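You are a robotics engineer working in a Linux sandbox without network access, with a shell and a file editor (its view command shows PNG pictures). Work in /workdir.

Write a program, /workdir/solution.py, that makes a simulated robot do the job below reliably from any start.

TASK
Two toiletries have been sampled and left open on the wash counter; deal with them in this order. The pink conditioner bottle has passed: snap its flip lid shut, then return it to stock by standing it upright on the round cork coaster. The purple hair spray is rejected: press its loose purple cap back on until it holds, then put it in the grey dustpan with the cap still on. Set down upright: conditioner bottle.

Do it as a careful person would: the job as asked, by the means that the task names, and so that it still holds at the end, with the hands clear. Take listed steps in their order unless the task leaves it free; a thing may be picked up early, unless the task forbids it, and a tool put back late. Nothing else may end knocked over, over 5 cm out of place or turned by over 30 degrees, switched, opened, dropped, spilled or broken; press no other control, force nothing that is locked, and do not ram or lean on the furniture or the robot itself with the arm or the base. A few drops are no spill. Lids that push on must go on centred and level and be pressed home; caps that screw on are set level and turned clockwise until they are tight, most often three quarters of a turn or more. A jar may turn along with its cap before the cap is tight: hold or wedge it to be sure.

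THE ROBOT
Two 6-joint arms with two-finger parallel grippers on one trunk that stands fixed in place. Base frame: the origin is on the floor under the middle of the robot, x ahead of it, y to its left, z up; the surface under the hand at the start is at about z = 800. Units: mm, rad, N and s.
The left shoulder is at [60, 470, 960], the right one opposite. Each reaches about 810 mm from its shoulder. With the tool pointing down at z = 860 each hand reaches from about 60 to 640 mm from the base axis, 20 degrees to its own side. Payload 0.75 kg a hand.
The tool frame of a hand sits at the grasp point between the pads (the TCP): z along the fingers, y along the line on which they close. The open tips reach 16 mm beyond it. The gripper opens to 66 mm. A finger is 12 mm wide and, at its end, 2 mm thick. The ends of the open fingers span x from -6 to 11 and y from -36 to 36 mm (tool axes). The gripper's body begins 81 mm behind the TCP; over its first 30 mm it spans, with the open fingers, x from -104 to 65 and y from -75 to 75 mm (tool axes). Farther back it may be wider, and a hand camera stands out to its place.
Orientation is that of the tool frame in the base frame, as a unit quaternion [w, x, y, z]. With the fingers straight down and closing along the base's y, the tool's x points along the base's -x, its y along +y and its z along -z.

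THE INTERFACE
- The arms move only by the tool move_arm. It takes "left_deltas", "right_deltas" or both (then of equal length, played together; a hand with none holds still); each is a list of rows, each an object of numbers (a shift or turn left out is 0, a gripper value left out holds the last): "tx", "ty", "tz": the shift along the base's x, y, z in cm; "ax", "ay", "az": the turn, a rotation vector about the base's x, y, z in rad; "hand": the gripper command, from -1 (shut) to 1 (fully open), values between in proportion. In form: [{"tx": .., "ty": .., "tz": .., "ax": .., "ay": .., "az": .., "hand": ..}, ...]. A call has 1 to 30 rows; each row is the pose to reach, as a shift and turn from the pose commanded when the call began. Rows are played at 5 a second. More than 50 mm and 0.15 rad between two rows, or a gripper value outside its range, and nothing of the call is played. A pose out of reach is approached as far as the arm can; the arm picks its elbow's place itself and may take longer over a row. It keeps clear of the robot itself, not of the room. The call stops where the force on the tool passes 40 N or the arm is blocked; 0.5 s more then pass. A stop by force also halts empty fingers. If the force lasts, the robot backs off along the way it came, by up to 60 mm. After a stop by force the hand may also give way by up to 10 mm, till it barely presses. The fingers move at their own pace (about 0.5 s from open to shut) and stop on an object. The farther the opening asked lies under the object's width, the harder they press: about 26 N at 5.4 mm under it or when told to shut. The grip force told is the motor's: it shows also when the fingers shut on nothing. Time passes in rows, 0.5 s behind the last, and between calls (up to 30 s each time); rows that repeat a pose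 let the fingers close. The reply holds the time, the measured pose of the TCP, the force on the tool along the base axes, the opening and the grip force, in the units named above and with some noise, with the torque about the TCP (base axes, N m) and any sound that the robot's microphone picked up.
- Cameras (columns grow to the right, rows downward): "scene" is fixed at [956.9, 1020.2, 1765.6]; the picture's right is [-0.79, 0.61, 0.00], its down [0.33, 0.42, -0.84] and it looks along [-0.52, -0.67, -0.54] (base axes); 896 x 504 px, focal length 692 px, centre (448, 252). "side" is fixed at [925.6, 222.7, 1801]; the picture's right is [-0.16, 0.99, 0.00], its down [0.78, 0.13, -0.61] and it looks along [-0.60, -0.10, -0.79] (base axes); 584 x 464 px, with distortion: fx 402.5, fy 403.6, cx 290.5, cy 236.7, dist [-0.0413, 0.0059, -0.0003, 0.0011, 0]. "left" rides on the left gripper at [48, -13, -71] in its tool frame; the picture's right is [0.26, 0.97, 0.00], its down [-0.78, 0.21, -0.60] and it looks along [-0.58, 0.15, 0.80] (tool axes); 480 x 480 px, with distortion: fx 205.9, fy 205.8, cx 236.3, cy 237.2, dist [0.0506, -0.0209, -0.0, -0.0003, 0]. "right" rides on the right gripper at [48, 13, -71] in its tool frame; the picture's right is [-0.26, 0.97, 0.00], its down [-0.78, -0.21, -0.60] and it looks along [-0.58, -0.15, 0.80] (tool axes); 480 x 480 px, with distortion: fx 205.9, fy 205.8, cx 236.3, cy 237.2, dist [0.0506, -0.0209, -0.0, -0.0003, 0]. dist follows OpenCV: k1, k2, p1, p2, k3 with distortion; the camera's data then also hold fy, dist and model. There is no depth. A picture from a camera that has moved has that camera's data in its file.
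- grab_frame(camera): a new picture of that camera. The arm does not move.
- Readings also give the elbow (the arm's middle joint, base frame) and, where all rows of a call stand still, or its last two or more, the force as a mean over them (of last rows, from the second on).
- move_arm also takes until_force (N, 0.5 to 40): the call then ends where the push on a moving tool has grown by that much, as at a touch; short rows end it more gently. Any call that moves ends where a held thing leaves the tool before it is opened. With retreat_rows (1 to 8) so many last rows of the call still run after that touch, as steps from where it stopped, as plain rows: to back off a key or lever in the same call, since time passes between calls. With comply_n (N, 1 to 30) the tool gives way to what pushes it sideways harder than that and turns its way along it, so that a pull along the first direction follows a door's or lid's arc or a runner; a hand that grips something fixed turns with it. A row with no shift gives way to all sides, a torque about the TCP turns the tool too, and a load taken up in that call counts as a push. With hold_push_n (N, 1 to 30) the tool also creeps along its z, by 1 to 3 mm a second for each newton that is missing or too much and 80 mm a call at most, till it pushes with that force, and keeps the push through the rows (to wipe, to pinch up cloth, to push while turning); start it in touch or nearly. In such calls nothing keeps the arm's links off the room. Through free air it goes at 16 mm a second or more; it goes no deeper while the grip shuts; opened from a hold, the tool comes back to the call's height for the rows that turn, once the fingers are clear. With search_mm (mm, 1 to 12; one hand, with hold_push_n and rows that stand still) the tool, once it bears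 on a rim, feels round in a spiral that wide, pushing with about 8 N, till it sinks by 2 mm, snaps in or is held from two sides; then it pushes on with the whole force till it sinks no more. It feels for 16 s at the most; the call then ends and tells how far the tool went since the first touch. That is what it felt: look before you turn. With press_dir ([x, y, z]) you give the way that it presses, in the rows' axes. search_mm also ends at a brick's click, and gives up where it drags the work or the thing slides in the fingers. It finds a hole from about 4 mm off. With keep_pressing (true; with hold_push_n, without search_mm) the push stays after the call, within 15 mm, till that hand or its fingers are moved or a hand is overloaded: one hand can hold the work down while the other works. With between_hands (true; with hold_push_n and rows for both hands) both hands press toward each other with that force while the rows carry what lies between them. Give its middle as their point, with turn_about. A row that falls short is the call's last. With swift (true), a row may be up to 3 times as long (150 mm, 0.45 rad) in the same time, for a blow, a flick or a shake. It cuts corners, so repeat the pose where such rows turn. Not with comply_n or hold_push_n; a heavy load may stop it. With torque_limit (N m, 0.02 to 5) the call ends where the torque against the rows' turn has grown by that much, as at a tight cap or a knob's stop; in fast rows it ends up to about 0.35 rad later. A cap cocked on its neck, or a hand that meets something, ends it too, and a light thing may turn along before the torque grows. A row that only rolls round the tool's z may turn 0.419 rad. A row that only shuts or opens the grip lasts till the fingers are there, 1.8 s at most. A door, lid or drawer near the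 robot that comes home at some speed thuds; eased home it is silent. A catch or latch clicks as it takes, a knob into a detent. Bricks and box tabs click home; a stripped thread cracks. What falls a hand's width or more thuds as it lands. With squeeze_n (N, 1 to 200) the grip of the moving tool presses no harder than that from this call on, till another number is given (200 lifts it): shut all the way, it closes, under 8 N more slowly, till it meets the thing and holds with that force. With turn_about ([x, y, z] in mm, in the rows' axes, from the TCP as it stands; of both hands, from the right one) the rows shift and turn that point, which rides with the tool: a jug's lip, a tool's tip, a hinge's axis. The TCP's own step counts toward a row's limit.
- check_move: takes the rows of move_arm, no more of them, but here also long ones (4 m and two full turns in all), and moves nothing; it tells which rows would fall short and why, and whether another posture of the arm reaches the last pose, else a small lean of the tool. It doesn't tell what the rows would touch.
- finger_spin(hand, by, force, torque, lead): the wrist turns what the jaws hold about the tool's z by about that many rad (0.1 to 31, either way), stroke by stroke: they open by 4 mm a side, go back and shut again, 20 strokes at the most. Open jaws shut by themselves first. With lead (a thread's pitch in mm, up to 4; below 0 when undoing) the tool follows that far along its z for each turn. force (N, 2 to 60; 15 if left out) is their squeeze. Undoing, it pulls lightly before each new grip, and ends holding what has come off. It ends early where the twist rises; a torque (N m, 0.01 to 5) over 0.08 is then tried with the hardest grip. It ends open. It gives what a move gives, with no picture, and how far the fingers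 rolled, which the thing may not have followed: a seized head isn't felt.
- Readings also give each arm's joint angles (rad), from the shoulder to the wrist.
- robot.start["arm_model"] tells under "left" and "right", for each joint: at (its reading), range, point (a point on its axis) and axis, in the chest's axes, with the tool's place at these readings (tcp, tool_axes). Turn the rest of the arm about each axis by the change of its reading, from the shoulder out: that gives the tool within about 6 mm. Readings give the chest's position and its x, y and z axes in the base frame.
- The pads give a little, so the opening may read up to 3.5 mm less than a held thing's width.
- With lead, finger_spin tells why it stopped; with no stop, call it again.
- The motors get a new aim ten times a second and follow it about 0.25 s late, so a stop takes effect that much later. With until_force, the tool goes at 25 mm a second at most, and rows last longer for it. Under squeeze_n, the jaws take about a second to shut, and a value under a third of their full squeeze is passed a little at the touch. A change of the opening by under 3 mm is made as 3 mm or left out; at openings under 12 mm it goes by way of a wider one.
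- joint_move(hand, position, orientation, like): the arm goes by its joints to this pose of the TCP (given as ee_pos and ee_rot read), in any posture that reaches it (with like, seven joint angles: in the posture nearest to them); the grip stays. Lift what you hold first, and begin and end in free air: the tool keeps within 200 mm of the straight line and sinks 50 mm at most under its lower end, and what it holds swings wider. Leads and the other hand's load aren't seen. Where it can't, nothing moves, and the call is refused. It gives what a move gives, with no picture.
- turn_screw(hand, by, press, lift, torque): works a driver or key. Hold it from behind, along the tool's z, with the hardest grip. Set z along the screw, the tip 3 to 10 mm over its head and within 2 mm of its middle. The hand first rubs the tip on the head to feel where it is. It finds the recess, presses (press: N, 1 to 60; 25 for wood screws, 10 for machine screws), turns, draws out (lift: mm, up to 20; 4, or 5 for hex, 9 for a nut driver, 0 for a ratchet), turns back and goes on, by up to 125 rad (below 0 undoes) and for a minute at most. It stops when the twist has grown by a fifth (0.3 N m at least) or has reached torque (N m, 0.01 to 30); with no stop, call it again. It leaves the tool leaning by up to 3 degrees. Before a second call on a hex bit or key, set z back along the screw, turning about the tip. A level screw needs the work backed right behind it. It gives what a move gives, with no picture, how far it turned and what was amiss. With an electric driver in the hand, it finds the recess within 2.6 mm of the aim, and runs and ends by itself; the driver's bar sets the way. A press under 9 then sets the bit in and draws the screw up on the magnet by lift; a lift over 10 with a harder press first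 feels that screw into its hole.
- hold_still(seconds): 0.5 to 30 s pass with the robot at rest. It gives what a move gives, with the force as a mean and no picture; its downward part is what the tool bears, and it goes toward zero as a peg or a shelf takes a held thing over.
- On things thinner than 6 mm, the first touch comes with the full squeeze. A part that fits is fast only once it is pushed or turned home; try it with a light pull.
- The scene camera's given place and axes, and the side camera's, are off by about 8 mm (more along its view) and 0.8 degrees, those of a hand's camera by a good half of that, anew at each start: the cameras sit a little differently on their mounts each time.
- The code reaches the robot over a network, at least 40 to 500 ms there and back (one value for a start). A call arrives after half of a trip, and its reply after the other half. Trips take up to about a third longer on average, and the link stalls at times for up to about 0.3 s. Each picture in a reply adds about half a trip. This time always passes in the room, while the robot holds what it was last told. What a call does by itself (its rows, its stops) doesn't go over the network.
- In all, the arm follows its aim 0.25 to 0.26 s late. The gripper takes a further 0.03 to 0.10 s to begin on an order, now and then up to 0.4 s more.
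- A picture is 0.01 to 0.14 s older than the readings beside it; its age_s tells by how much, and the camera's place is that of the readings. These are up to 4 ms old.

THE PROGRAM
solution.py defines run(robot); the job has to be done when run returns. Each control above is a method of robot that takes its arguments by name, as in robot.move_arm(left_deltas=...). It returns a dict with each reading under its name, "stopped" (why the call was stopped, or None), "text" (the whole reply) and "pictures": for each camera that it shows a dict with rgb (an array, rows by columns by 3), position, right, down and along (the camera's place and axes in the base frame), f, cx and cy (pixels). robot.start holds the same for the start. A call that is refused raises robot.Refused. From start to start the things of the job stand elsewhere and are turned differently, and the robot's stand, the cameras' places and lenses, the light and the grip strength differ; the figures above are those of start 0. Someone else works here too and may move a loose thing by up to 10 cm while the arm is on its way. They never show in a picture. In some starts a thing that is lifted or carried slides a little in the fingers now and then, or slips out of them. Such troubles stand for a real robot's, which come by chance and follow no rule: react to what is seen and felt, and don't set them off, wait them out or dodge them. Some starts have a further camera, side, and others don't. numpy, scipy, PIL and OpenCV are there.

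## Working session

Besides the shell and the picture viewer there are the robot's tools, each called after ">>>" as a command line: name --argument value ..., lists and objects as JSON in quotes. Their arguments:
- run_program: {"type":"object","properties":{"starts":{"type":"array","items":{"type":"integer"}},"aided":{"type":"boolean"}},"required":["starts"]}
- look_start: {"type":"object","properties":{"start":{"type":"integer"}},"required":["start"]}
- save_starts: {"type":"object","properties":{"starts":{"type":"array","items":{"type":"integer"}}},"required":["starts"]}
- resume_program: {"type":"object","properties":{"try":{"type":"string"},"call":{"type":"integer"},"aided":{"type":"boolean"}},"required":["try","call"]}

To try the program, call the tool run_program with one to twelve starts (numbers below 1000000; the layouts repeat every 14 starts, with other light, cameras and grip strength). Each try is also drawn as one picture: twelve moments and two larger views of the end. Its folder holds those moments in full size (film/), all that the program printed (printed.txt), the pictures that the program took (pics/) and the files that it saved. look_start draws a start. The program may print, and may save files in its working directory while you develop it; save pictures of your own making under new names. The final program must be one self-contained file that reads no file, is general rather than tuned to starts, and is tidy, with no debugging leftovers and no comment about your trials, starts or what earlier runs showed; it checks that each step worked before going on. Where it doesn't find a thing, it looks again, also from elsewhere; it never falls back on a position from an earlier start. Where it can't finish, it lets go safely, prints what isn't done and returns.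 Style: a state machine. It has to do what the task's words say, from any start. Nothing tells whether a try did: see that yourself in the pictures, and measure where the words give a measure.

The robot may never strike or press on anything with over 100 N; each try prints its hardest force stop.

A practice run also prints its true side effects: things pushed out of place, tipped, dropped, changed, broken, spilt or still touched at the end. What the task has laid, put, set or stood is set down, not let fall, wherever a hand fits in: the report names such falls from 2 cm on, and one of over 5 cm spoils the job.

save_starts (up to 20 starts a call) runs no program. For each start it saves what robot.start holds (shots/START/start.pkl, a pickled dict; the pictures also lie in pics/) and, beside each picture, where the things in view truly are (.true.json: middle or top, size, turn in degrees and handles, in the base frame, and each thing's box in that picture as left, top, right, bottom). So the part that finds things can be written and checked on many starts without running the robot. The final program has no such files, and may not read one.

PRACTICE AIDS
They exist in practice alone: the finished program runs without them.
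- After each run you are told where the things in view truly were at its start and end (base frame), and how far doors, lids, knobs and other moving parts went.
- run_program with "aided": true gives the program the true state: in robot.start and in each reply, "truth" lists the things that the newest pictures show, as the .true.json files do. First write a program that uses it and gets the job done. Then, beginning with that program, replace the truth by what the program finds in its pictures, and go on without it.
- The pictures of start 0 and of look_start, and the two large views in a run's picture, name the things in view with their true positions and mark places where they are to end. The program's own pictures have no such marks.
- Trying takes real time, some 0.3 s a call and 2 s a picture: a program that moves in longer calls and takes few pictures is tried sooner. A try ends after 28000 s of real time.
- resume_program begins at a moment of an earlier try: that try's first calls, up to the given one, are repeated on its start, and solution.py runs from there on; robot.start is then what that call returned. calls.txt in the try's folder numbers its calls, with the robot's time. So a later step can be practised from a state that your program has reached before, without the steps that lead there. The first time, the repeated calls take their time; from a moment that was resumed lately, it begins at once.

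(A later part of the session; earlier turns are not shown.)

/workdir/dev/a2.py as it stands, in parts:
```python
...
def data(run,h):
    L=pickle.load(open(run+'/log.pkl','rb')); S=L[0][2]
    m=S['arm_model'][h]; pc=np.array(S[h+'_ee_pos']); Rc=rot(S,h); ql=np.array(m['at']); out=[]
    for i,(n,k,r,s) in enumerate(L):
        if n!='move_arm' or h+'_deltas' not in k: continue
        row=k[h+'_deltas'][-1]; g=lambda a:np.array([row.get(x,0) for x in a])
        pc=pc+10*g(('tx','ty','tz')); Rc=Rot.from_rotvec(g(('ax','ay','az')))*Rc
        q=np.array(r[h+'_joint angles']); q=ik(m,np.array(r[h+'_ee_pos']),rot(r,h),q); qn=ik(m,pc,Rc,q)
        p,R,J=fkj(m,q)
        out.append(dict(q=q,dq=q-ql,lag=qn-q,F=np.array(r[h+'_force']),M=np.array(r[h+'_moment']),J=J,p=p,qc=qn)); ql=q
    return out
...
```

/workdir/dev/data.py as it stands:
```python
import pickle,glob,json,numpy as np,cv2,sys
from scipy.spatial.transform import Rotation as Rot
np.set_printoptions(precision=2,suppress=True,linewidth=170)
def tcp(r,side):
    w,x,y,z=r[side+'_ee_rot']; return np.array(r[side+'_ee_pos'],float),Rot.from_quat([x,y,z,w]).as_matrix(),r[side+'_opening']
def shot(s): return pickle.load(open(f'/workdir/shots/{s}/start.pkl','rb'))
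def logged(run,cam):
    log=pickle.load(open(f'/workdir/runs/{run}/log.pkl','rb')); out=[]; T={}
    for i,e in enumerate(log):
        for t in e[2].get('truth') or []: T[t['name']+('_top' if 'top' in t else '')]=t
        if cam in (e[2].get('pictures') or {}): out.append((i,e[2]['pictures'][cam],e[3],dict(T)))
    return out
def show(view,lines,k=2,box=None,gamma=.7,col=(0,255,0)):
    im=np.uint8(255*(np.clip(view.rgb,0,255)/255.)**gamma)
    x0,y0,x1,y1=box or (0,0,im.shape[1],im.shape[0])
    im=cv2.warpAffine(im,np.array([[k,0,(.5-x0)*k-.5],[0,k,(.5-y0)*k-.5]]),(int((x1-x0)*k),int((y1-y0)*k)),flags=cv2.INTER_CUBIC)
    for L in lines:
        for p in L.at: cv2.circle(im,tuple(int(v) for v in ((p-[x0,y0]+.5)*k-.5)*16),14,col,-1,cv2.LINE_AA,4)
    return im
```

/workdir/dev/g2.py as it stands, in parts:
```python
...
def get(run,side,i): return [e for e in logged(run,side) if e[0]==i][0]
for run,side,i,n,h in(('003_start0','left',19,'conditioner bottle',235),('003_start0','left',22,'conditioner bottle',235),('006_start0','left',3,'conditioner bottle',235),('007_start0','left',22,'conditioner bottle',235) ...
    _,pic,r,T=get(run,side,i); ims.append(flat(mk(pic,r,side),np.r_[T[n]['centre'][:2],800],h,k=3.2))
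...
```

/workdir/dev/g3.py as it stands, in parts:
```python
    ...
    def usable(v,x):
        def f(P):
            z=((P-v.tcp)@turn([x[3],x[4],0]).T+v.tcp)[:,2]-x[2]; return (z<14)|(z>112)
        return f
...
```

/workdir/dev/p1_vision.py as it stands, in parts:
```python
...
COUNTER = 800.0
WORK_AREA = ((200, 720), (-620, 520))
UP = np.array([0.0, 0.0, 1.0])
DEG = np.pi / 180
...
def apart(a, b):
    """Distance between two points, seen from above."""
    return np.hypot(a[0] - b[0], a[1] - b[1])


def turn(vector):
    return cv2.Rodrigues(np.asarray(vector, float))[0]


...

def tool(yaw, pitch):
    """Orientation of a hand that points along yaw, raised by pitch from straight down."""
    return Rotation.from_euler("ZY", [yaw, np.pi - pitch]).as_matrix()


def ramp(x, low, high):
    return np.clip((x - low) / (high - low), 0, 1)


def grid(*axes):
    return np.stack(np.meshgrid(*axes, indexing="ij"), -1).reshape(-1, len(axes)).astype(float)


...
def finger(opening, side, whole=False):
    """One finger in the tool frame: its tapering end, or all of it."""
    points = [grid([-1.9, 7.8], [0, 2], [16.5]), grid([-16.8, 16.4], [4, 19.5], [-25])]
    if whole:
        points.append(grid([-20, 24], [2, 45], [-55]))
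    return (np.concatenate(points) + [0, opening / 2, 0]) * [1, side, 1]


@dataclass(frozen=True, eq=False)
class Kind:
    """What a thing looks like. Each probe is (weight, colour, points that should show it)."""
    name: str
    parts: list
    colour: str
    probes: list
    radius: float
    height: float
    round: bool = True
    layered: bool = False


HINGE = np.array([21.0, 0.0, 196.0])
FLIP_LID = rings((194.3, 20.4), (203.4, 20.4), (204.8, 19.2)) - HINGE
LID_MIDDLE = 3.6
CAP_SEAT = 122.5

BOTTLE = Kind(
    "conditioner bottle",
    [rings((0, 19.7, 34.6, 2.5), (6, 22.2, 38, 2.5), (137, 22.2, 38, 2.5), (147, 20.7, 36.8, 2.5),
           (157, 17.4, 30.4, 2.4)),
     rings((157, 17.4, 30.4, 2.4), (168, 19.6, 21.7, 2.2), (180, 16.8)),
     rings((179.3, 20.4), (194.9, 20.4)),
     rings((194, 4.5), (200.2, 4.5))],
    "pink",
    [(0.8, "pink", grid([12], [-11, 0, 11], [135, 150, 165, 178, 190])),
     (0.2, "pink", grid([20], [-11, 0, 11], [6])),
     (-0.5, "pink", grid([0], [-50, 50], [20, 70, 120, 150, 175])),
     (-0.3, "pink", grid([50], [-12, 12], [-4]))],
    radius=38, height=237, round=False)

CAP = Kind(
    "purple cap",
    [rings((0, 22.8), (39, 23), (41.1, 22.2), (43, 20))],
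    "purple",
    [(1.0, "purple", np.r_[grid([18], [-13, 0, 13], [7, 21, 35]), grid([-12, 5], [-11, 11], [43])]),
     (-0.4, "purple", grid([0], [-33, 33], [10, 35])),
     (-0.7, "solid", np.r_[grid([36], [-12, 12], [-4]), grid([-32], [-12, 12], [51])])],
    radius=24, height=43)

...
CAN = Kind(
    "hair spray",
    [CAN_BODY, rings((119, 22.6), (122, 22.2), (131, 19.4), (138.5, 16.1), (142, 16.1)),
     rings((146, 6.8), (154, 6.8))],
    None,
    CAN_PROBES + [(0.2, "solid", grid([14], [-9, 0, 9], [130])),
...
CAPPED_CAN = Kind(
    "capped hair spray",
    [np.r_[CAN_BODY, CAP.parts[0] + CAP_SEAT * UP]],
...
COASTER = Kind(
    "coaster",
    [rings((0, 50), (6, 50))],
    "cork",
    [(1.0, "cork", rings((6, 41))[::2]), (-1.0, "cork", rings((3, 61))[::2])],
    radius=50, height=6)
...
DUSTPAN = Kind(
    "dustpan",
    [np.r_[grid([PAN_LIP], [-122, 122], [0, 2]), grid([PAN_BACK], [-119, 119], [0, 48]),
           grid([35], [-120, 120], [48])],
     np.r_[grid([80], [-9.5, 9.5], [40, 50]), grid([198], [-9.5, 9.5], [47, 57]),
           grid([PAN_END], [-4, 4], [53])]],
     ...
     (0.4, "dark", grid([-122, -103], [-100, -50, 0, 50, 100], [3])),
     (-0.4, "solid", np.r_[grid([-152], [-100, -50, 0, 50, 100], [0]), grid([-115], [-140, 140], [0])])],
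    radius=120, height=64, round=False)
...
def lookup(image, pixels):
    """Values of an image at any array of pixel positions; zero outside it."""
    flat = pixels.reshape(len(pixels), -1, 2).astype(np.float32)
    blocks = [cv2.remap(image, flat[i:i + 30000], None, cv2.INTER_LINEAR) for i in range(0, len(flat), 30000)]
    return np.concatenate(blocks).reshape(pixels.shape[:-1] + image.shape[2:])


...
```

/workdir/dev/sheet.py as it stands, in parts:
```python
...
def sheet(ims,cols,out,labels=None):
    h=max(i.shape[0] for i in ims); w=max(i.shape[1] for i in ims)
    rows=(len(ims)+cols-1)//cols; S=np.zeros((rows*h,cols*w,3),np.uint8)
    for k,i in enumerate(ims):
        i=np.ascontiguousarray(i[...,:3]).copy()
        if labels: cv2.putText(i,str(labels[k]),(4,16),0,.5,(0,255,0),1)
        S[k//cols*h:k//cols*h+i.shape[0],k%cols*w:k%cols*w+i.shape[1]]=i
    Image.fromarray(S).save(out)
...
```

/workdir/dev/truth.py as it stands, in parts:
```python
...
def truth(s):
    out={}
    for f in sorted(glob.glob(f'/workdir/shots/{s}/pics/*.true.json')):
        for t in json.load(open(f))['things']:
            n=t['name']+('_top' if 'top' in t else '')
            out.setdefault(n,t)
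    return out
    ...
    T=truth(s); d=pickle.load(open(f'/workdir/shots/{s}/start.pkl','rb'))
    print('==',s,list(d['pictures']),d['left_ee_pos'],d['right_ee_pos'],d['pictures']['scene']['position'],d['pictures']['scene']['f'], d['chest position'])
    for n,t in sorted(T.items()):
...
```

View /workdir/dev/s1.png

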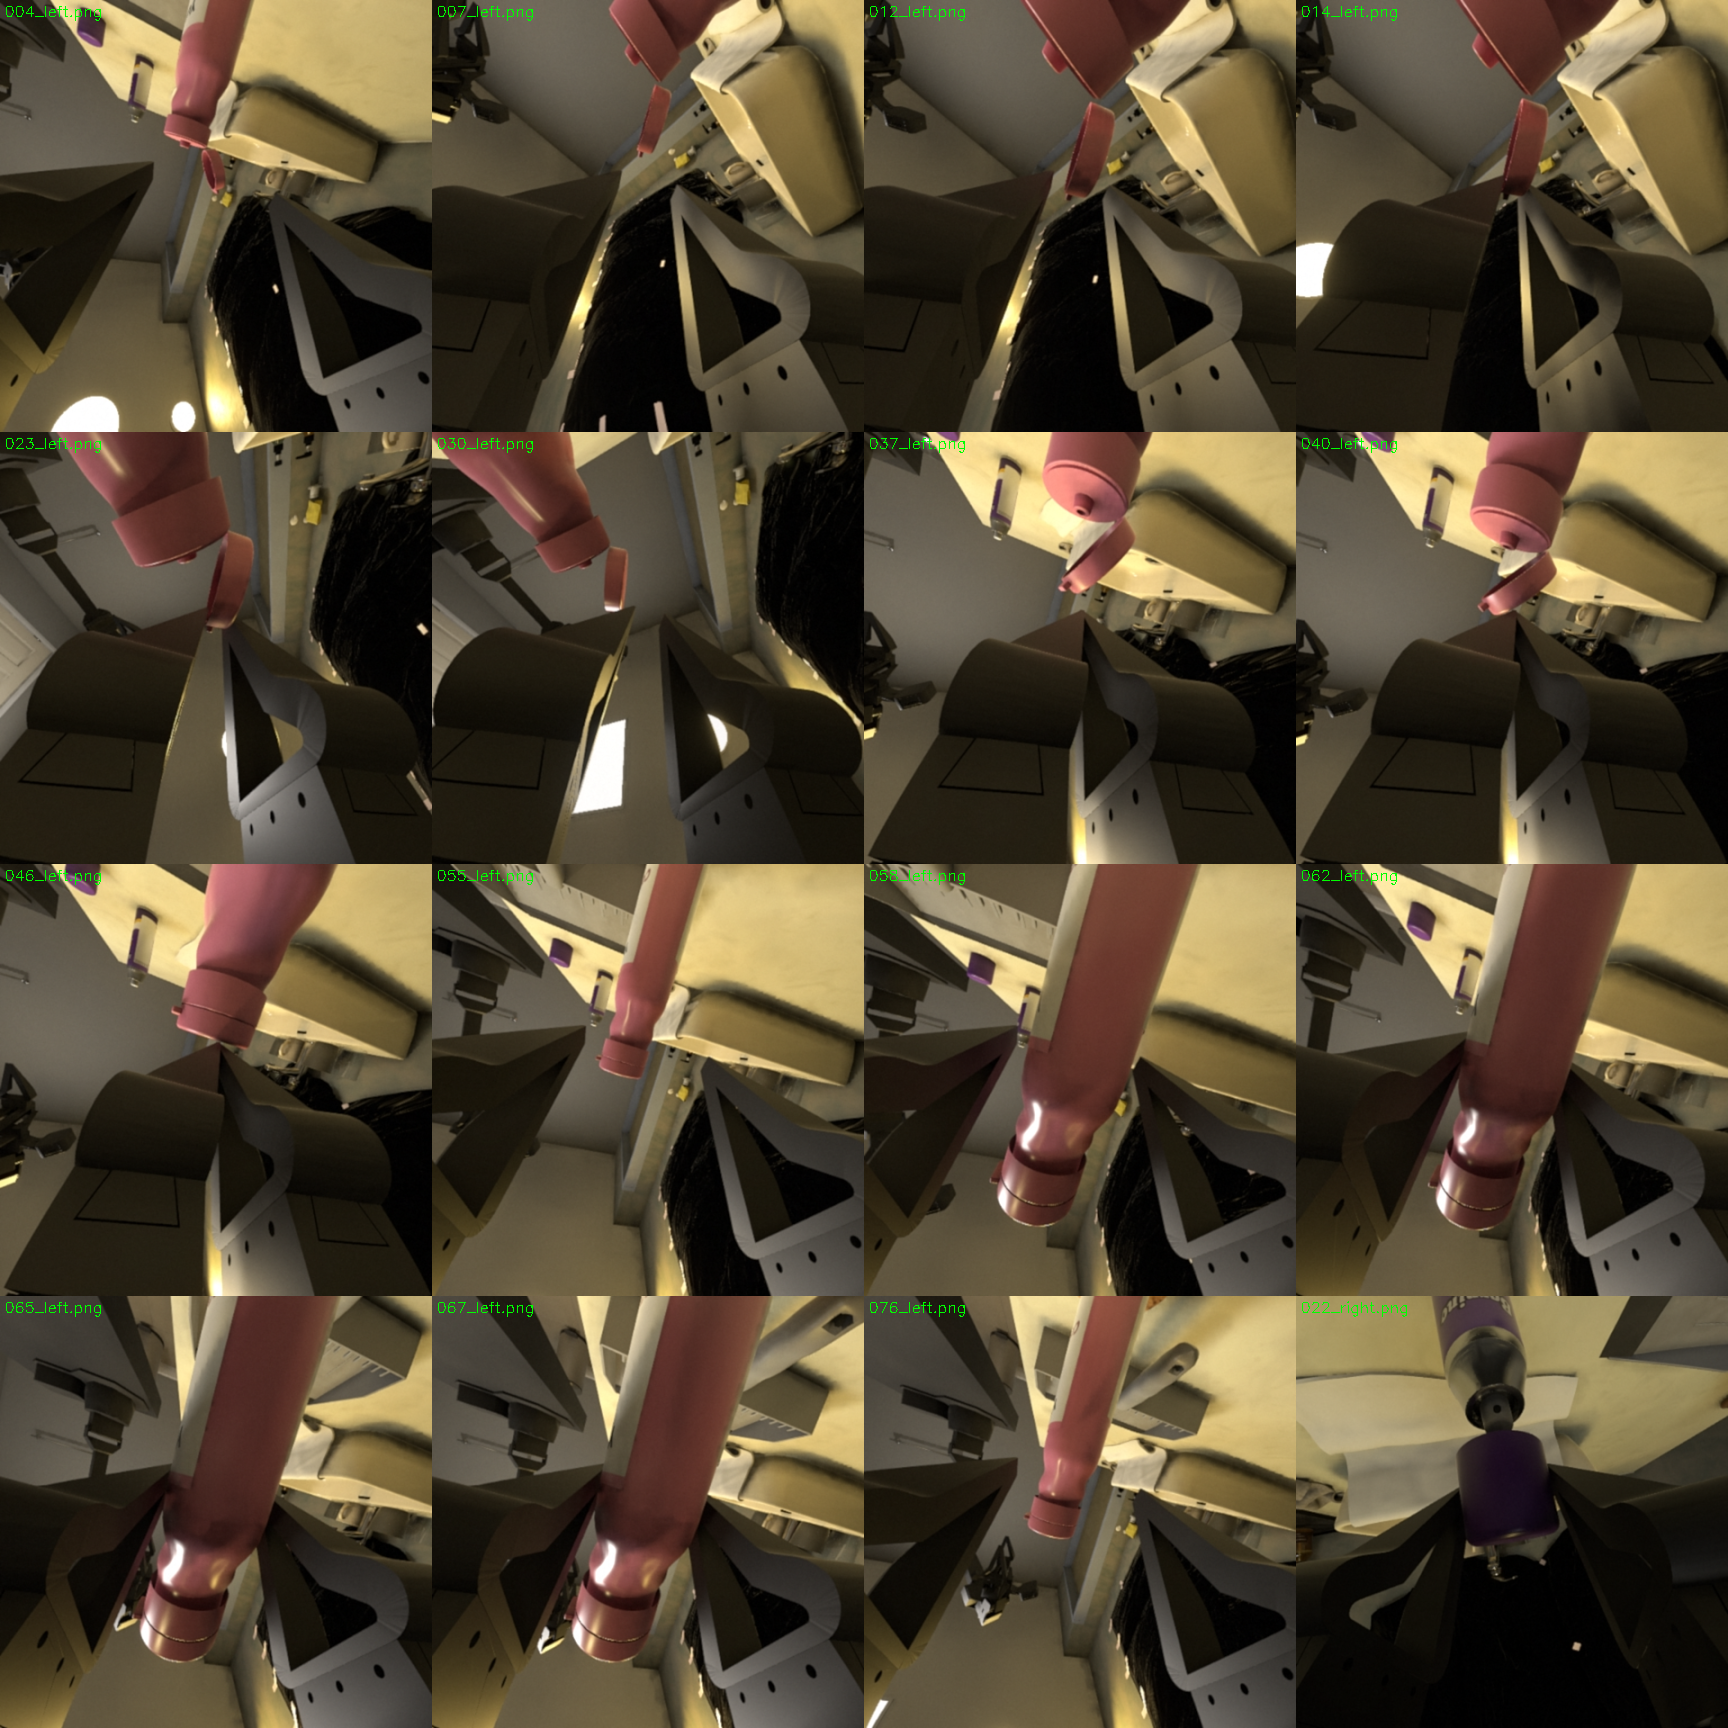

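View /workdir/dev/s.png

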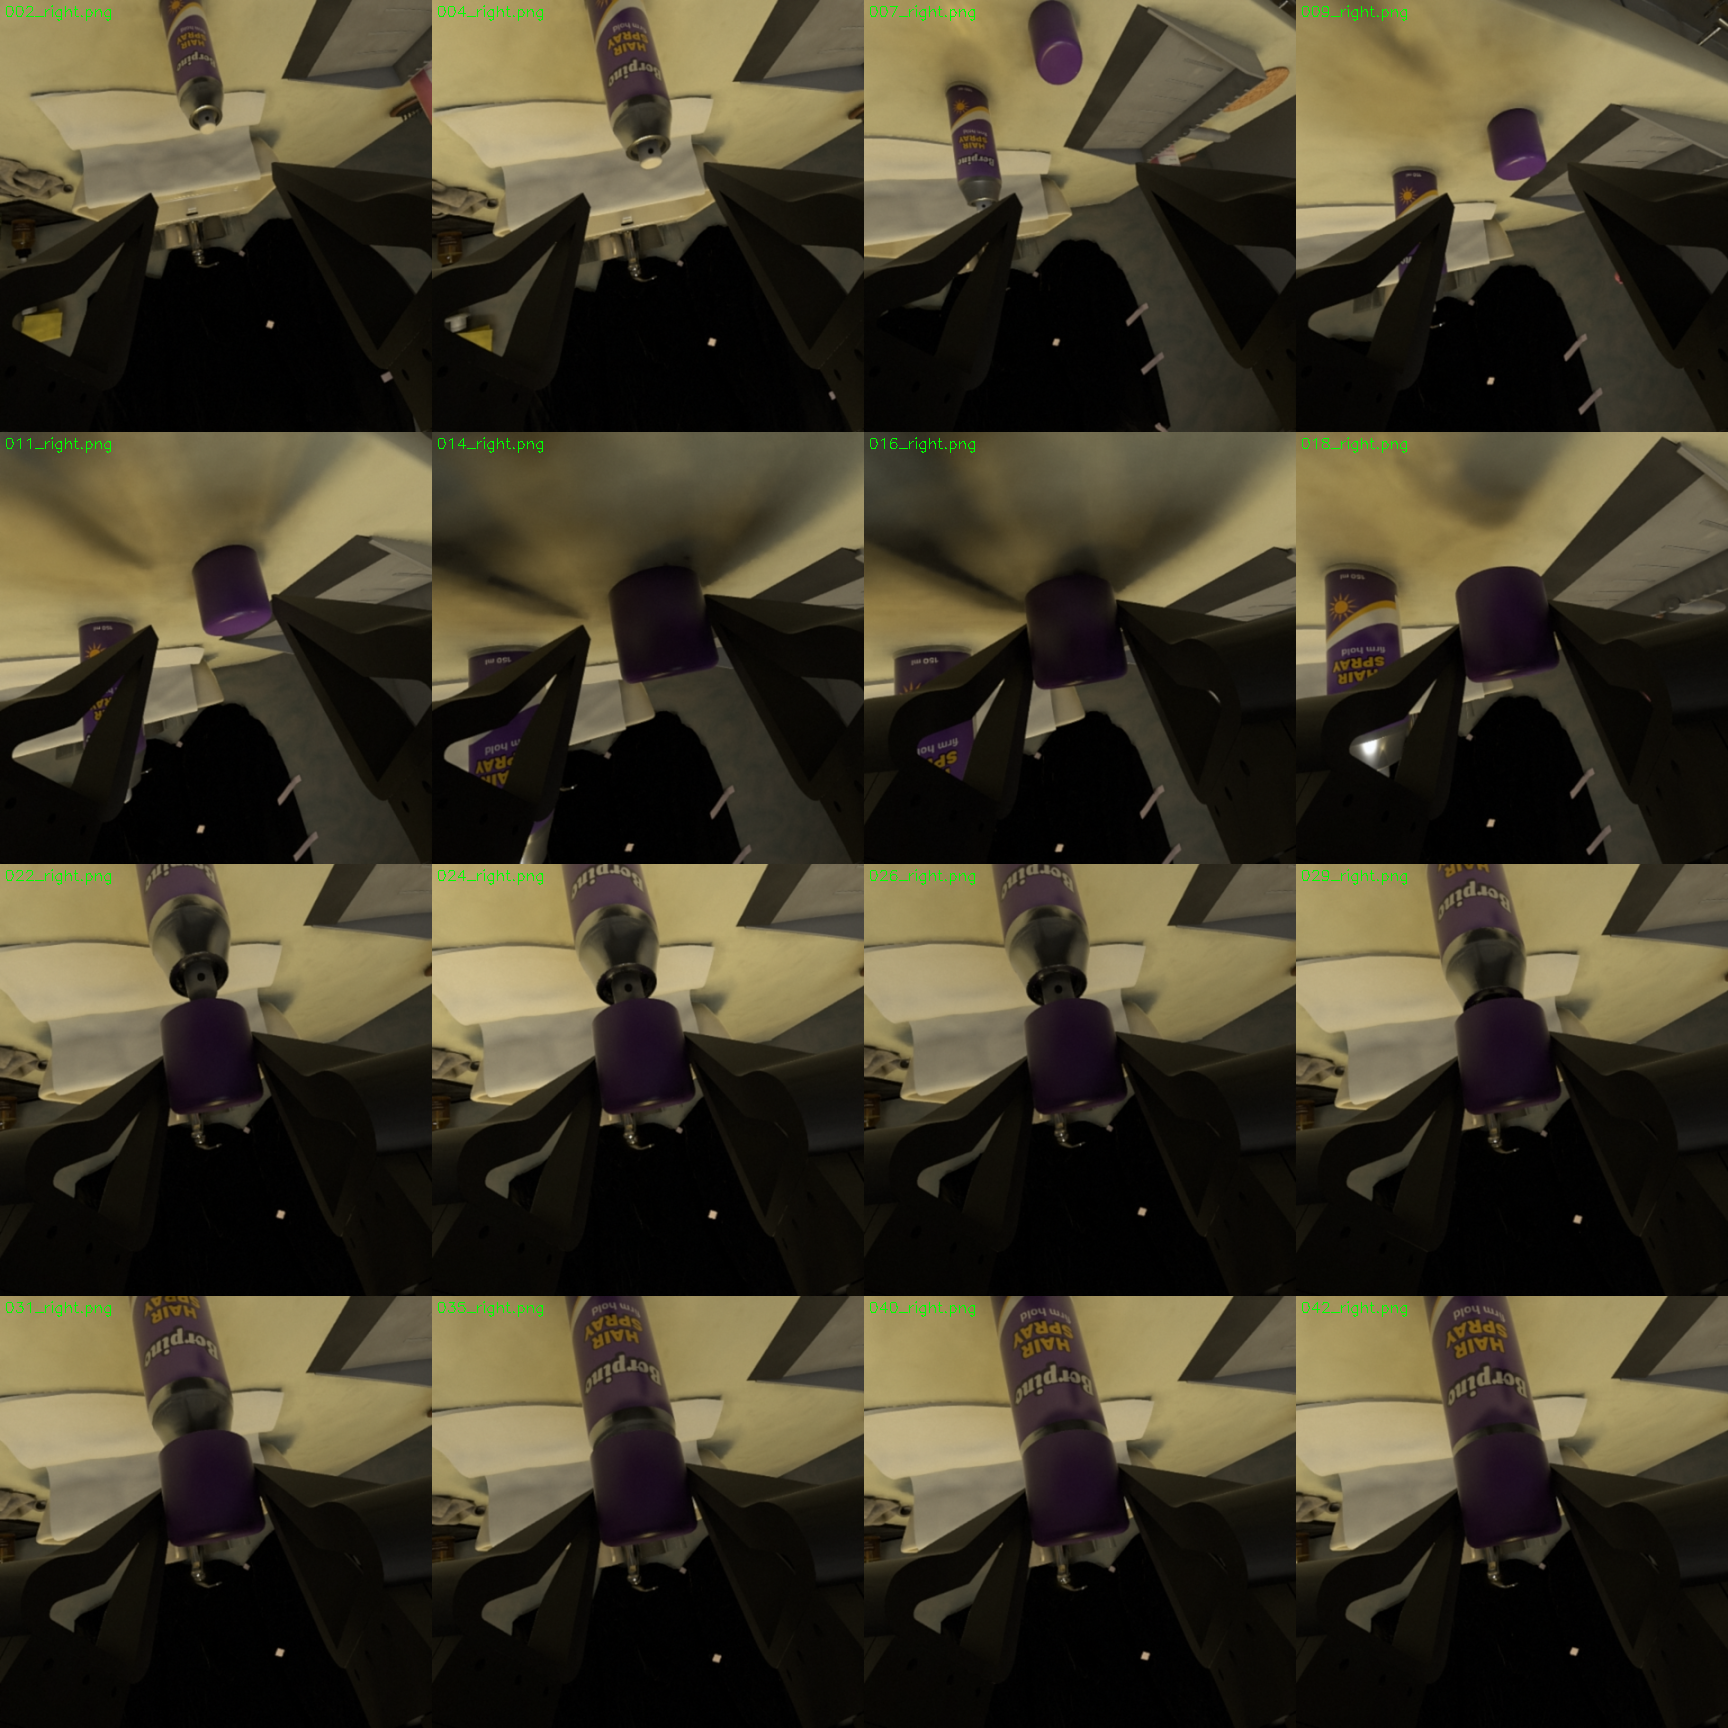

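```bash
cd /workdir && python3 - <<'E'
import sys,glob; sys.path.insert(0,'dev')
from data import *
print({tuple(np.round(shot(s)['chest position'],0)) for s in range(60)})
print(shot(0)['arm_model']['left']['point'][:3], shot(7)['arm_model']['left']['point'][:3])
seen=set()
for f in sorted(glob.glob('runs/*/log.pkl')):
    for e in pickle.load(open(f,'rb')):
        if e[0]=='check_move':
            k=str(e[2])[:500]
            if len(seen)<6 and k[:60] not in seen: seen.add(k[:60]); print(f,k)
        if e[2].get('stopped'): print(f,e[2]['stopped'])
        if e[2].get('heard'): print(f,repr(e[2]['heard']))
for run,c in(('007_start0','left'),('008_start0','right')):
    o=[]
    for i,p,r,T in logged(run,c):
        P,R,op=tcp(r,c); o.append(np.r_[(np.array(p['position'])-P)@R, np.degrees(np.array(p['along'])@R)])
    print(np.array(o).std(0),np.ptp(o,axis=0))
E
grep -h -i "short\|reach" runs/005*/printed.txt runs/00[234]*/printed.txt | head -5 | cut -c1-400
```

```text
{(np.float64(-0.0), np.float64(-0.0), np.float64(960.0))}
[[60.0, 470.0, -48.1], [60.0, 470.0, 0.0], [60.0, 470.0, 0.0]] [[60.0, 470.0, -48.1], [60.0, 470.0, 0.0], [60.0, 470.0, 0.0]]
runs/003_start0/log.pkl {'stopped': None, 'text': 'left hand would fall short: row 1 (row 1: the arm is stretched; short by 406.0 mm and 0.0 rad; no clear posture reaches the last pose from here)', 'left hand would fall short': 'row 1 (row 1: the arm is stretched; short by 406.0 mm and 0.0 rad; no clear posture reaches the last pose from here)', 'truth': [{'name': 'conditioner bottle flip lid', 'centre': [565.0, 70.0, 1012.0], 'handles': [[572.0, 70.0, 1033.0]], 'moves': 'turns', 'axis': [0.0, 1.0, 0.0], 'pivot': [551.
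runs/007_start0/log.pkl 'click'
runs/008_start0/log.pkl 'snap'
[0.21 0.3  0.31 0.05 0.06 0.04] [0.91 1.25 1.26 0.2  0.23 0.16]
[0.18 0.19 0.29 0.05 0.08 0.04] [0.73 0.84 1.49 0.21 0.31 0.18]
left hand would fall short: row 1 (row 1: the arm is stretched; short by 406.0 mm and 0.0 rad; no clear posture reaches the last pose from here) dict_keys(['stopped', 'text', 'left hand would fall short', 'truth', 'pictures'])
```

```bash
cd /workdir && cp dev/p1_vision.py dev/p1_old.py && python3 - <<'E'
s=open('dev/p1_vision.py').read()
head=s[:s.index('@dataclass\nclass Thing:')]
head=head.replace('''def tool(yaw, pitch):''','''def righting(axis):
    """The rotation vector that stands an axis upright."""
    across = np.cross(axis, UP)
    return across * np.arccos(np.clip(axis[2], -1, 1)) / max(np.linalg.norm(across), 1e-9)


def tool(yaw, pitch):''')
head=head.replace('''    "capped hair spray",''','''    "hair spray",''')
head=head.replace('''     (-0.4, "solid", np.r_[grid([-152], [-100, -50, 0, 50, 100], [0]), grid([-115], [-140, 140], [0])])],''','''     (0.2, "solid", grid([120, 140, 160, 180], [0], [50])),
     (-0.4, "solid", np.r_[grid([-152], [-100, -50, 0, 50, 100], [0]), grid([-115], [-140, 140], [0])])],''')
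tail='''@dataclass
class Thing:
    """A thing as last seen: the middle of its foot, its yaw and the angle of its flip lid.

    lean is the turn of the picture that makes it stand upright; fit and colour tell, from 0 to 1,
    how well its outline and its colours were matched.
    """
    kind: Kind
    foot: np.ndarray
    yaw: float = 0.0
    lid: float = 0.0
    lean: np.ndarray = None
    fit: float = 0.0
    colour: float = 0.0

    @property
    def sure(self):
        return self.fit > 0.42 and self.colour > 0.35

    def point(self, local):
        return self.foot + np.asarray(local, float) @ turn(self.yaw * UP).T

    def local(self, point):
        return (point - self.foot) @ turn(self.yaw * UP)

    def local_parts(self):
        lid = [FLIP_LID @ turn([0, self.lid, 0]).T + HINGE] if self.kind is BOTTLE else []
        return self.kind.parts + lid


# ---------------------------------------------------------------- pictures

def lookup(image, pixels):
    """Values of an image at any array of pixel positions; zero outside it."""
    flat = pixels.reshape(len(pixels), -1, 2).astype(np.float32)
    blocks = [cv2.remap(image, flat[i:i + 30000], None, cv2.INTER_LINEAR) for i in range(0, len(flat), 30000)]
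    return np.concatenate(blocks).reshape(pixels.shape[:-1] + image.shape[2:])


class View:
    """A picture freed of distortion, with maps of the colours that matter.

    For a hand's camera, arm supplies the true place of the camera on the hand and the lean by
    which the hand differs from its readings.
    """

    def __init__(self, picture, arm=None):
        self.focal = np.array([picture["f"], picture.get("fy", picture["f"])])
        self.centre = np.array([picture["cx"], picture["cy"]])
        self.axes = np.array([picture["right"], picture["down"], picture["along"]], float)
        self.origin = np.array(picture["position"], float)
        rgb = np.asarray(picture["rgb"])[..., :3].astype(np.float32)
        free = np.ones(rgb.shape[:2], np.float32)
        if picture.get("dist") is not None:
            lens = np.r_[np.c_[np.diag(self.focal), self.centre], [[0, 0, 1]]]
            rgb, free = (cv2.undistort(a, lens, np.array(picture["dist"], float)) for a in (rgb, free))
        self.rgb = cv2.GaussianBlur(rgb, (0, 0), 0.7)
        self.free = (free > 0.99).astype(np.float32)
        self.on_hand, self.pivot, self.lean = arm is not None, self.origin, np.zeros(2)
        if arm:
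            self.pivot, self.lean = arm.pos, arm.lean
            self.origin = self.origin + arm.read_rot @ arm.mount
        self.colours = self.classify()

    def project(self, points):
        seen = (points - self.origin) @ self.axes.T
        return seen[..., :2] / np.maximum(seen[..., 2:], 8.0) * self.focal + self.centre

    def tilted(self, points, lean):
        """Where points appear to lie for a hand that leans by so much more than it reads."""
        return self.pivot + (points - self.pivot) @ turn([lean[0], lean[1], 0])

    def parts(self, thing):
        lean = self.lean if thing.lean is None else thing.lean
        return [self.tilted(thing.point(part), lean) for part in thing.local_parts()]

    def silhouette(self, parts):
        mask = np.zeros_like(self.free)
        for part in parts:
            cv2.fillConvexPoly(mask, cv2.convexHull(np.int32(self.project(part).round())), 1)
        return mask

    def hide(self, parts):
        """Take no notice of what lies behind these parts."""
        self.free = self.free * (1 - self.silhouette(parts))
        self.colours = {name: value * self.free for name, value in self.colours.items()}

    def classify(self):
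        """Colour maps from 0 to 1, judged against the bare counter so that the light cancels."""
        log = np.log(self.rgb + 4)
        tone = np.dstack([log[..., 0] - log[..., 1], log[..., 2] - log[..., 1], log[..., 1]])
        pixels = self.project(grid(np.arange(240, 620, 8), np.arange(-500, 400, 8), [COUNTER]))
        samples = lookup(tone, pixels)[lookup(self.free, pixels) > 0.99]
        samples = samples[np.abs(samples[:, 0] + 0.27 * samples[:, 1]) < 0.22]
        if len(samples) < 200:
            samples = tone[::8, ::8].reshape(-1, 3)
        counter = np.median(samples[samples[:, 2] >= np.percentile(samples[:, 2], 75)], axis=0)
        red, blue, light = np.moveaxis(tone - counter, 2, 0)
        tint = red + 0.27 * blue
        plain = ramp(tint, 0.12, 0.06)
        maps = {
            "pink": ramp(tint, 0.2, 0.35) * ramp(red - 0.8 * blue, 0, 0.1) * ramp(blue, -0.1, 0.05),
            "purple": ramp(tint, 0.07, 0.2) * ramp(blue - red, -0.03, 0.08),
            "cork": ramp(tint, 0.06, 0.12) * ramp(blue, -0.06, -0.15) * ramp(light, -1.0, -0.75),
            "grey": plain * ramp(light, -0.9, -0.7) * ramp(light, -0.1, -0.25) * ramp(blue, 0.0, 0.08),
            "dark": plain * ramp(light, -0.6, -0.85) * ramp(light, -1.9, -1.6),
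            "solid": 1 - plain * ramp(light, -0.4, -0.17),
        }
        maps["purplish"] = cv2.dilate(ramp(tint, 0.05, 0.13) * ramp(blue - red, -0.05, 0.05), np.ones((3, 3)))
        return {name: (value * self.free).astype(np.float32) for name, value in maps.items()}


class Outline:
    """Points along the visible outline of a shape, with the picture's edges across them."""

    def __init__(self, view, parts, layered=False):
        pixels = view.project(np.concatenate(parts)).astype(np.float32)
        starts = np.cumsum([0] + [len(part) for part in parts])
        hulls = [i + cv2.convexHull(pixels[i:j], returnPoints=False)[:, 0] for i, j in zip(starts, starts[1:])]
        a, b = np.concatenate(hulls), np.concatenate([np.roll(hull, -1) for hull in hulls])
        step = pixels[b] - pixels[a]
        length = np.linalg.norm(step, axis=1) + 1e-6
        normal = step[:, ::-1] * [1, -1] / length[:, None]
        length = np.minimum(length, 600)
        ends = np.cumsum(length)
        marks = np.arange(0, ends[-1], 2.0)
        edge = np.minimum(np.searchsorted(ends, marks), len(ends) - 1)
        share = ((ends[edge] - marks) / length[edge])[:, None]
        at = pixels[b[edge]] - share * step[edge]

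        firsts = np.cumsum([0] + [len(hull) for hull in hulls[:-1]])
        beyond = (at + 0.7 * normal[edge]) @ normal.T - (pixels[a] * normal).sum(1)
        clear = np.maximum.reduceat(beyond, firsts, axis=1) > 0
        if layered:
            clear[:, 0] = True
        keep = clear.all(1)
        for offset in (3, -3):
            keep &= lookup(view.free, at + offset * normal[edge]) > 0.99
        keep = np.flatnonzero(keep)
        keep = keep[::1 + len(keep) // 240]
        self.view, self.at, self.share = view, at[keep], share[keep]
        self.a, self.b, self.normal = a[edge[keep]], b[edge[keep]], normal[edge[keep]]

    def blend(self, values):
        """Values given at the shape's points, carried over to the points of the outline."""
        return values[self.a] * self.share + values[self.b] * (1 - self.share)

    def offsets(self, parts):
        """How far outward, in pixels, the outline's points lie when the shape has moved."""
        return ((self.blend(self.view.project(np.concatenate(parts))) - self.at) * self.normal).sum(1)

    def edges(self, reach, cue):
        """Place and strength of the edges within reach; cue marks what the inside looks like."""
        steps = np.arange(-reach - 3, reach + 4)
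        pixels = self.at[:, None] + steps[:, None] * self.normal[:, None]
        along = 1.5 * self.normal[:, None, ::-1] * [1, -1]
        rgb = sum(lookup(self.view.rgb, pixels + k * along) for k in (-1, 0, 1)) / 3
        change = np.linalg.norm(rgb[:, 2:] - rgb[:, :-2], axis=2)
        before, here, after = change[:, 1:-3], change[:, 2:-2], change[:, 3:-1]
        contrast = here / (rgb[:, 3:-3].mean(2) + 25)
        strength = contrast ** 2 / (contrast ** 2 + 0.12 ** 2) * ((here > before) & (here >= after))
        free = lookup(self.view.free, pixels)
        strength *= free[:, :-6] * free[:, 6:]
        if cue is not None:
            inside = lookup(cue, pixels)
            strength *= np.clip(0.2 + 1.5 * (inside[:, :-6] - inside[:, 6:]), 0.1, 1)
        peak = 0.5 * (before - after) / np.minimum(before - 2 * here + after, -1e-6)
        return steps[3:-3] + np.clip(peak, -0.5, 0.5), strength


def fit_outline(view, shape, guess, spread, reach, cue, usable, layered=False):
    """Adjust the parameters of shape(), known to within spread, until its outline lies on edges.

    Only the outline between usable points of the shape counts. Returns the parameters and the
    share of that outline which found an edge.
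    """
    guess, spread = np.array(guess, float), np.array(spread, float)
    free = np.flatnonzero(spread)
    x = guess.copy()
    for blurs in ((reach / 3, reach / 4, reach / 6), (reach / 6, 3, 2.5), (2, 1.5, 1.2), (1.2, 1, 1)):
        outline = Outline(view, shape(x), layered)
        if len(outline.at) < 16:
            return x, 0.0
        where, strength = outline.edges(int(3 * blurs[0] + 3), cue)
        use = usable(outline)
        nudges = np.diag(spread / 100)[free]
        slope = np.column_stack([100 * outline.offsets(shape(x + nudge)) for nudge in nudges])
        strain, move = (x - guess)[free] / spread[free], np.zeros(len(free))
        for blur in np.maximum(np.repeat(blurs, 3), 1):
            miss = where - (slope @ move)[:, None]
            pull = strength * np.exp(-0.5 * (miss / blur) ** 2)
            found = use * pull.sum(1) / (pull.sum(1) + 0.15)
            weighted = slope.T * found * 0.3 / blur ** 2
            miss = (pull * miss).sum(1) / (pull.sum(1) + 1e-9)
            move += np.linalg.solve(weighted @ slope + np.eye(len(free)), weighted @ miss - strain - move)
        x[free] += move * spread[free]
    return x, found.sum() / max(use.sum(), 16)


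def find_mount(view, arm):
    """How far a hand's camera sits from where it is taken to be, judged by the fingertips."""
    fingers = [finger(arm.opening, side) for side in (1, -1)]
    dark = np.clip(1 - view.rgb.mean(2) / 100, 0, 1)

    def shape(shift):
        return [arm.pos + (part + arm.mount - shift) @ arm.read_rot.T for part in fingers]

    def near_tips(outline):
        return outline.blend(np.concatenate(fingers))[:, 2] > -15

    fits = [fit_outline(view, shape, guess, [4, 4, 4], 24, dark, near_tips)
            for guess in grid([-4, 0, 4], [-4, 0, 4], [0])]
    return max(fits, key=lambda fit: fit[1])


def colour_score(view, kind, feet, yaws, lean):
    """How well the colours agree with a thing at each of these places, as far as it is in view."""
    if kind is not DUSTPAN:
        yaws = np.arctan2(view.origin[1] - feet[:, 1], view.origin[0] - feet[:, 0])
    cos, sin = np.cos(yaws)[:, None], np.sin(yaws)[:, None]
    score, shown = np.zeros(len(feet)), np.zeros(len(feet))
    for weight, colour, points in kind.probes:
        x, y, z = points.T
        spots = feet[:, None] + np.dstack([x * cos - y * sin, x * sin + y * cos, z + 0 * cos])
        pixels = view.project(view.tilted(spots, lean))
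        score += weight * lookup(view.colours[colour], pixels).mean(1)
        shown += max(weight, 0) * lookup(view.free, pixels).mean(1)
    return score, np.maximum(shown, 0.3)


def measure(view, thing, slack=10.0, lean_slack=2 * DEG, yaw_slack=8 * DEG):
    """The thing with its outline fitted to the view, starting from where it is thought to be."""
    kind = thing.kind

    def placed(x):
        return Thing(kind, x[:3], x[5], x[6], x[3:5])

    def off_label(outline):
        height = outline.blend(np.concatenate(thing.local_parts()))[:, 2]
        return (height < 14) | (height > 112) | (kind is not BOTTLE)

    guess = [*thing.foot, *(view.lean if thing.lean is None else thing.lean), thing.yaw, thing.lid]
    spread = [slack, slack, 7 * view.on_hand, lean_slack * view.on_hand, lean_slack * view.on_hand,
              yaw_slack * (not kind.round), 8 * DEG * (kind is BOTTLE)]
    distance = np.linalg.norm(thing.foot + kind.height / 2 * UP - view.origin)
    reach = np.clip(1.5 * slack * view.focal[0] / distance, 9, 36)
    x, fit = fit_outline(view, lambda x: view.parts(placed(x)), guess, spread, reach,
                         view.colours.get(kind.colour), off_label, kind.layered)
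    score, shown = colour_score(view, kind, x[None, :3], x[5:6], x[3:5])
    return replace(placed(x), fit=fit, colour=score[0] / shown[0])


def with_lid_found(view, bottle):
    """The bottle with the hinge side and lid angle that best explain the pink around its top."""
    gain = (view.colours["pink"] - 0.4 * view.free) * (1 - view.silhouette(view.parts(bottle)[:-1]))
    options = [replace(bottle, yaw=bottle.yaw + spin, lid=lid)
               for spin, lid in grid([0, np.pi], np.arange(0, 151, 6) * DEG)]
    gains = np.array([(gain * view.silhouette(view.parts(option)[-1:])).sum() for option in options])
    return options[np.argmax(gains)]


def search(view, kind, near=None, within=160):
    """The best match for a kind of thing standing on the counter, anywhere or near a point."""
    step = 12 if kind is DUSTPAN else 5
    yaws = np.arange(0, 360, 12) * DEG if kind is DUSTPAN else [0]
    places = grid(np.arange(*WORK_AREA[0], step), np.arange(*WORK_AREA[1], step), [COUNTER], yaws)
    if near is not None:
        places = places[apart(places.T, near) < within]
    if len(places) == 0:
        return None
    score, shown = colour_score(view, kind, places[:, :3], places[:, 3], view.lean)
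    scores = score / np.sqrt(shown)
    matches = []
    for _ in range(1 if kind is BOTTLE else 3):
        best = np.argmax(scores)
        if scores[best] < 0.2:
            break
        foot, yaw = places[best, :3], places[best, 3]
        scores[apart(places.T, foot) < 25] = 0
        if kind is BOTTLE:
            for yaw in np.arange(0, 180, 30) * DEG:
                body = measure(view, Thing(kind, foot, yaw), yaw_slack=15 * DEG)
                matches.append(measure(view, with_lid_found(view, body), yaw_slack=15 * DEG))
        else:
            matches.append(measure(view, Thing(kind, foot, yaw), yaw_slack=15 * DEG))
    return max((m for m in matches if m.sure), key=lambda m: m.fit * m.colour, default=None)
'''
open('dev/p1_vision.py','w').write(head+tail)
E
cat > dev/t1.py <<'E'
import sys,time; sys.path.insert(0,'dev')
from p1_vision import *; from data import shot,tcp,show,pickle; from truth import truth; from sheet import sheet
np.set_printoptions(precision=2,suppress=True,linewidth=170)
class FA:
    def __init__(s,r,side):
        s.pos,s.read_rot,s.opening=tcp(r,side); s.lean=np.zeros(2); s.mount=np.zeros(3)
def hv(pic,a):
    v=View(pic,a); v.hide([a.pos+finger(a.opening,sd,True)@a.read_rot.T for sd in(1,-1)]); return v
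def tru(s):
    T={}
    for k in range(s%14,60,14): T.update(truth(k))
    b=np.array(T['conditioner bottle']['centre'])
    return {BOTTLE:b,CAP:b+[-190,-350,0],CAN:np.array(T['hair spray can']['centre']),COASTER:b+[-180,50,0],DUSTPAN:b+[-110,-140,0]}
if __name__=='__main__':
  kinds=[globals()[k] for k in sys.argv[1].split(',')]; R={k:[] for k in kinds}; bad=[]
  for s in range(int(sys.argv[2]),int(sys.argv[3])):
    d=shot(s); T=tru(s)
    for c in('scene','side','right'):
        v=hv(d['pictures'][c],FA(d,c)) if c=='right' else View(d['pictures'][c])
        for k in kinds:
            t0=time.time(); m=search(v,k); dt=time.time()-t0
            if m is None: R[k].append((s,c,-1,0,0,0,dt)); continue
            e=apart(m.foot,T[k]); R[k].append((s,c,e,m.fit,m.colour,0,dt,np.degrees(m.yaw),np.degrees(m.lid)))
            wrong=e>60 or (k is BOTTLE and (abs((m.yaw+np.pi)%(2*np.pi)-np.pi)>.3 or m.lid<1.5)) or (k is DUSTPAN and abs(m.yaw-np.pi/2)>.2)
            R[k][-1]+=(wrong,)
            if wrong or m.fit*m.colour<.25:
                L=Outline(v,v.parts(m),k.layered)
                if len(L.at):
                    ce=L.at.mean(0); r=max(60,np.ptp(L.at,axis=0).max()*.7); bad.append((show(v,[L],150/r,(ce[0]-r,ce[1]-r,ce[0]+r,ce[1]+r)),'%s %d %s e%.0f q%.2f s%.2f'%('BAD' if wrong else 'low',s,c,e,m.fit,m.colour)))
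  for k in kinds:
    ok=[r for r in R[k] if r[2]>=0 and not r[-1]]; no=[r for r in R[k] if r[2]>=0 and r[-1]]
    print(k.name,'ok',len(ok),'wrong',len(no),'none',[r[:2] for r in R[k] if r[2]<0 and r[1]!='right'],sum(r[2]<0 and r[1]=='right' for r in R[k]),'time',np.mean([r[6] for r in R[k]]))
    print('  ok err/q/score pct',np.percentile([[r[2],r[3],r[4],r[3]*r[4]] for r in ok],[0,5,50,95,100],axis=0).T.ravel())
    print('  wrong',[(r[0],r[1],int(r[2]),round(float(r[3]),2),round(float(r[4]),2)) for r in sorted(no,key=lambda r:-r[3]*r[4])[:10]])
  if bad: sheet([b[0] for b in bad[:30]],6,sys.argv[4] if len(sys.argv)>4 else 'dev/s.png',[b[1] for b in bad[:30]])
E
export OMP_NUM_THREADS=1 OPENBLAS_NUM_THREADS=1; (python3 dev/t1.py BOTTLE 0 60 dev/s1.png > /tmp/o1 2>&1 &  python3 dev/t1.py CAP,CAN,COASTER,DUSTPAN 0 60 > /tmp/o2 2>&1; wait); cat /tmp/o1 /tmp/o2
```

```text
conditioner bottle ok 116 wrong 9 none [] 55 time 0.18967833386527166
  ok err/q/score pct [ 0.61  3.   13.27 30.87 39.8   0.55  0.66  0.76  0.8   0.81  0.66  0.74  0.93  1.    1.    0.48  0.51  0.7   0.78  0.81]
  wrong [(5, 'side', 8, 0.71, 0.79), (1, 'side', 2, 0.68, 0.79), (52, 'side', 15, 0.62, 0.84), (1, 'right', 15, 0.72, 0.5), (22, 'right', 30, 0.72, 0.42), (57, 'right', 14, 0.76, 0.37), (48, 'side', 43, 0.43, 0.6), (36, 'right', 33, 0.59, 0.4), (43, 'right', 20, 0.65, 0.36)]
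purple cap ok 173 wrong 0 none [(2, 'side'), (10, 'side'), (48, 'side')] 4 time 0.05121707651350233
  ok err/q/score pct [ 1.58  3.96 18.03 36.3  47.92  0.65  0.84  0.86  0.87  0.87  0.4   0.65  0.9   1.    1.    0.27  0.54  0.78  0.86  0.87]
  wrong []
hair spray ok 167 wrong 10 none [(27, 'side')] 2 time 0.13298615217208862
  ok err/q/score pct [ 1.16  4.31 18.46 42.12 57.5   0.54  0.72  0.82  0.85  0.86  0.36  0.52  0.81  0.92  1.    0.28  0.34  0.65  0.77  0.81]
  wrong [(12, 'right', 101, 0.46, 0.87), (28, 'right', 343, 0.57, 0.62), (47, 'right', 335, 0.58, 0.6), (53, 'right', 339, 0.56, 0.6), (19, 'right', 139, 0.47, 0.71), (7, 'side', 137, 0.44, 0.69), (25, 'right', 344, 0.5, 0.55), (11, 'right', 509, 0.45, 0.49), (44, 'side', 132, 0.45, 0.48), (19, 'scene', 237, 0.58, 0.35)]
coaster ok 171 wrong 0 none [(18, 'side'), (33, 'scene'), (41, 'side')] 6 time 0.0763775176472134
  ok err/q/score pct [ 0.46  3.16 14.34 35.04 56.84  0.49  0.64  0.84  0.86  0.86  0.4   0.72  1.    1.    1.    0.19  0.46  0.84  0.86  0.86]
  wrong []
dustpan ok 166 wrong 0 none [(15, 'scene'), (21, 'scene'), (23, 'side'), (28, 'scene'), (32, 'side'), (34, 'scene'), (43, 'scene'), (48, 'side')] 6 time 0.46560634507073295
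  ok err/q/score pct [ 1.8   3.39 12.6  32.94 50.43  0.44  0.52  0.67  0.79  0.83  0.56  0.66  0.93  1.    1.    0.31  0.35  0.63  0.75  0.81]
  wrong []
```

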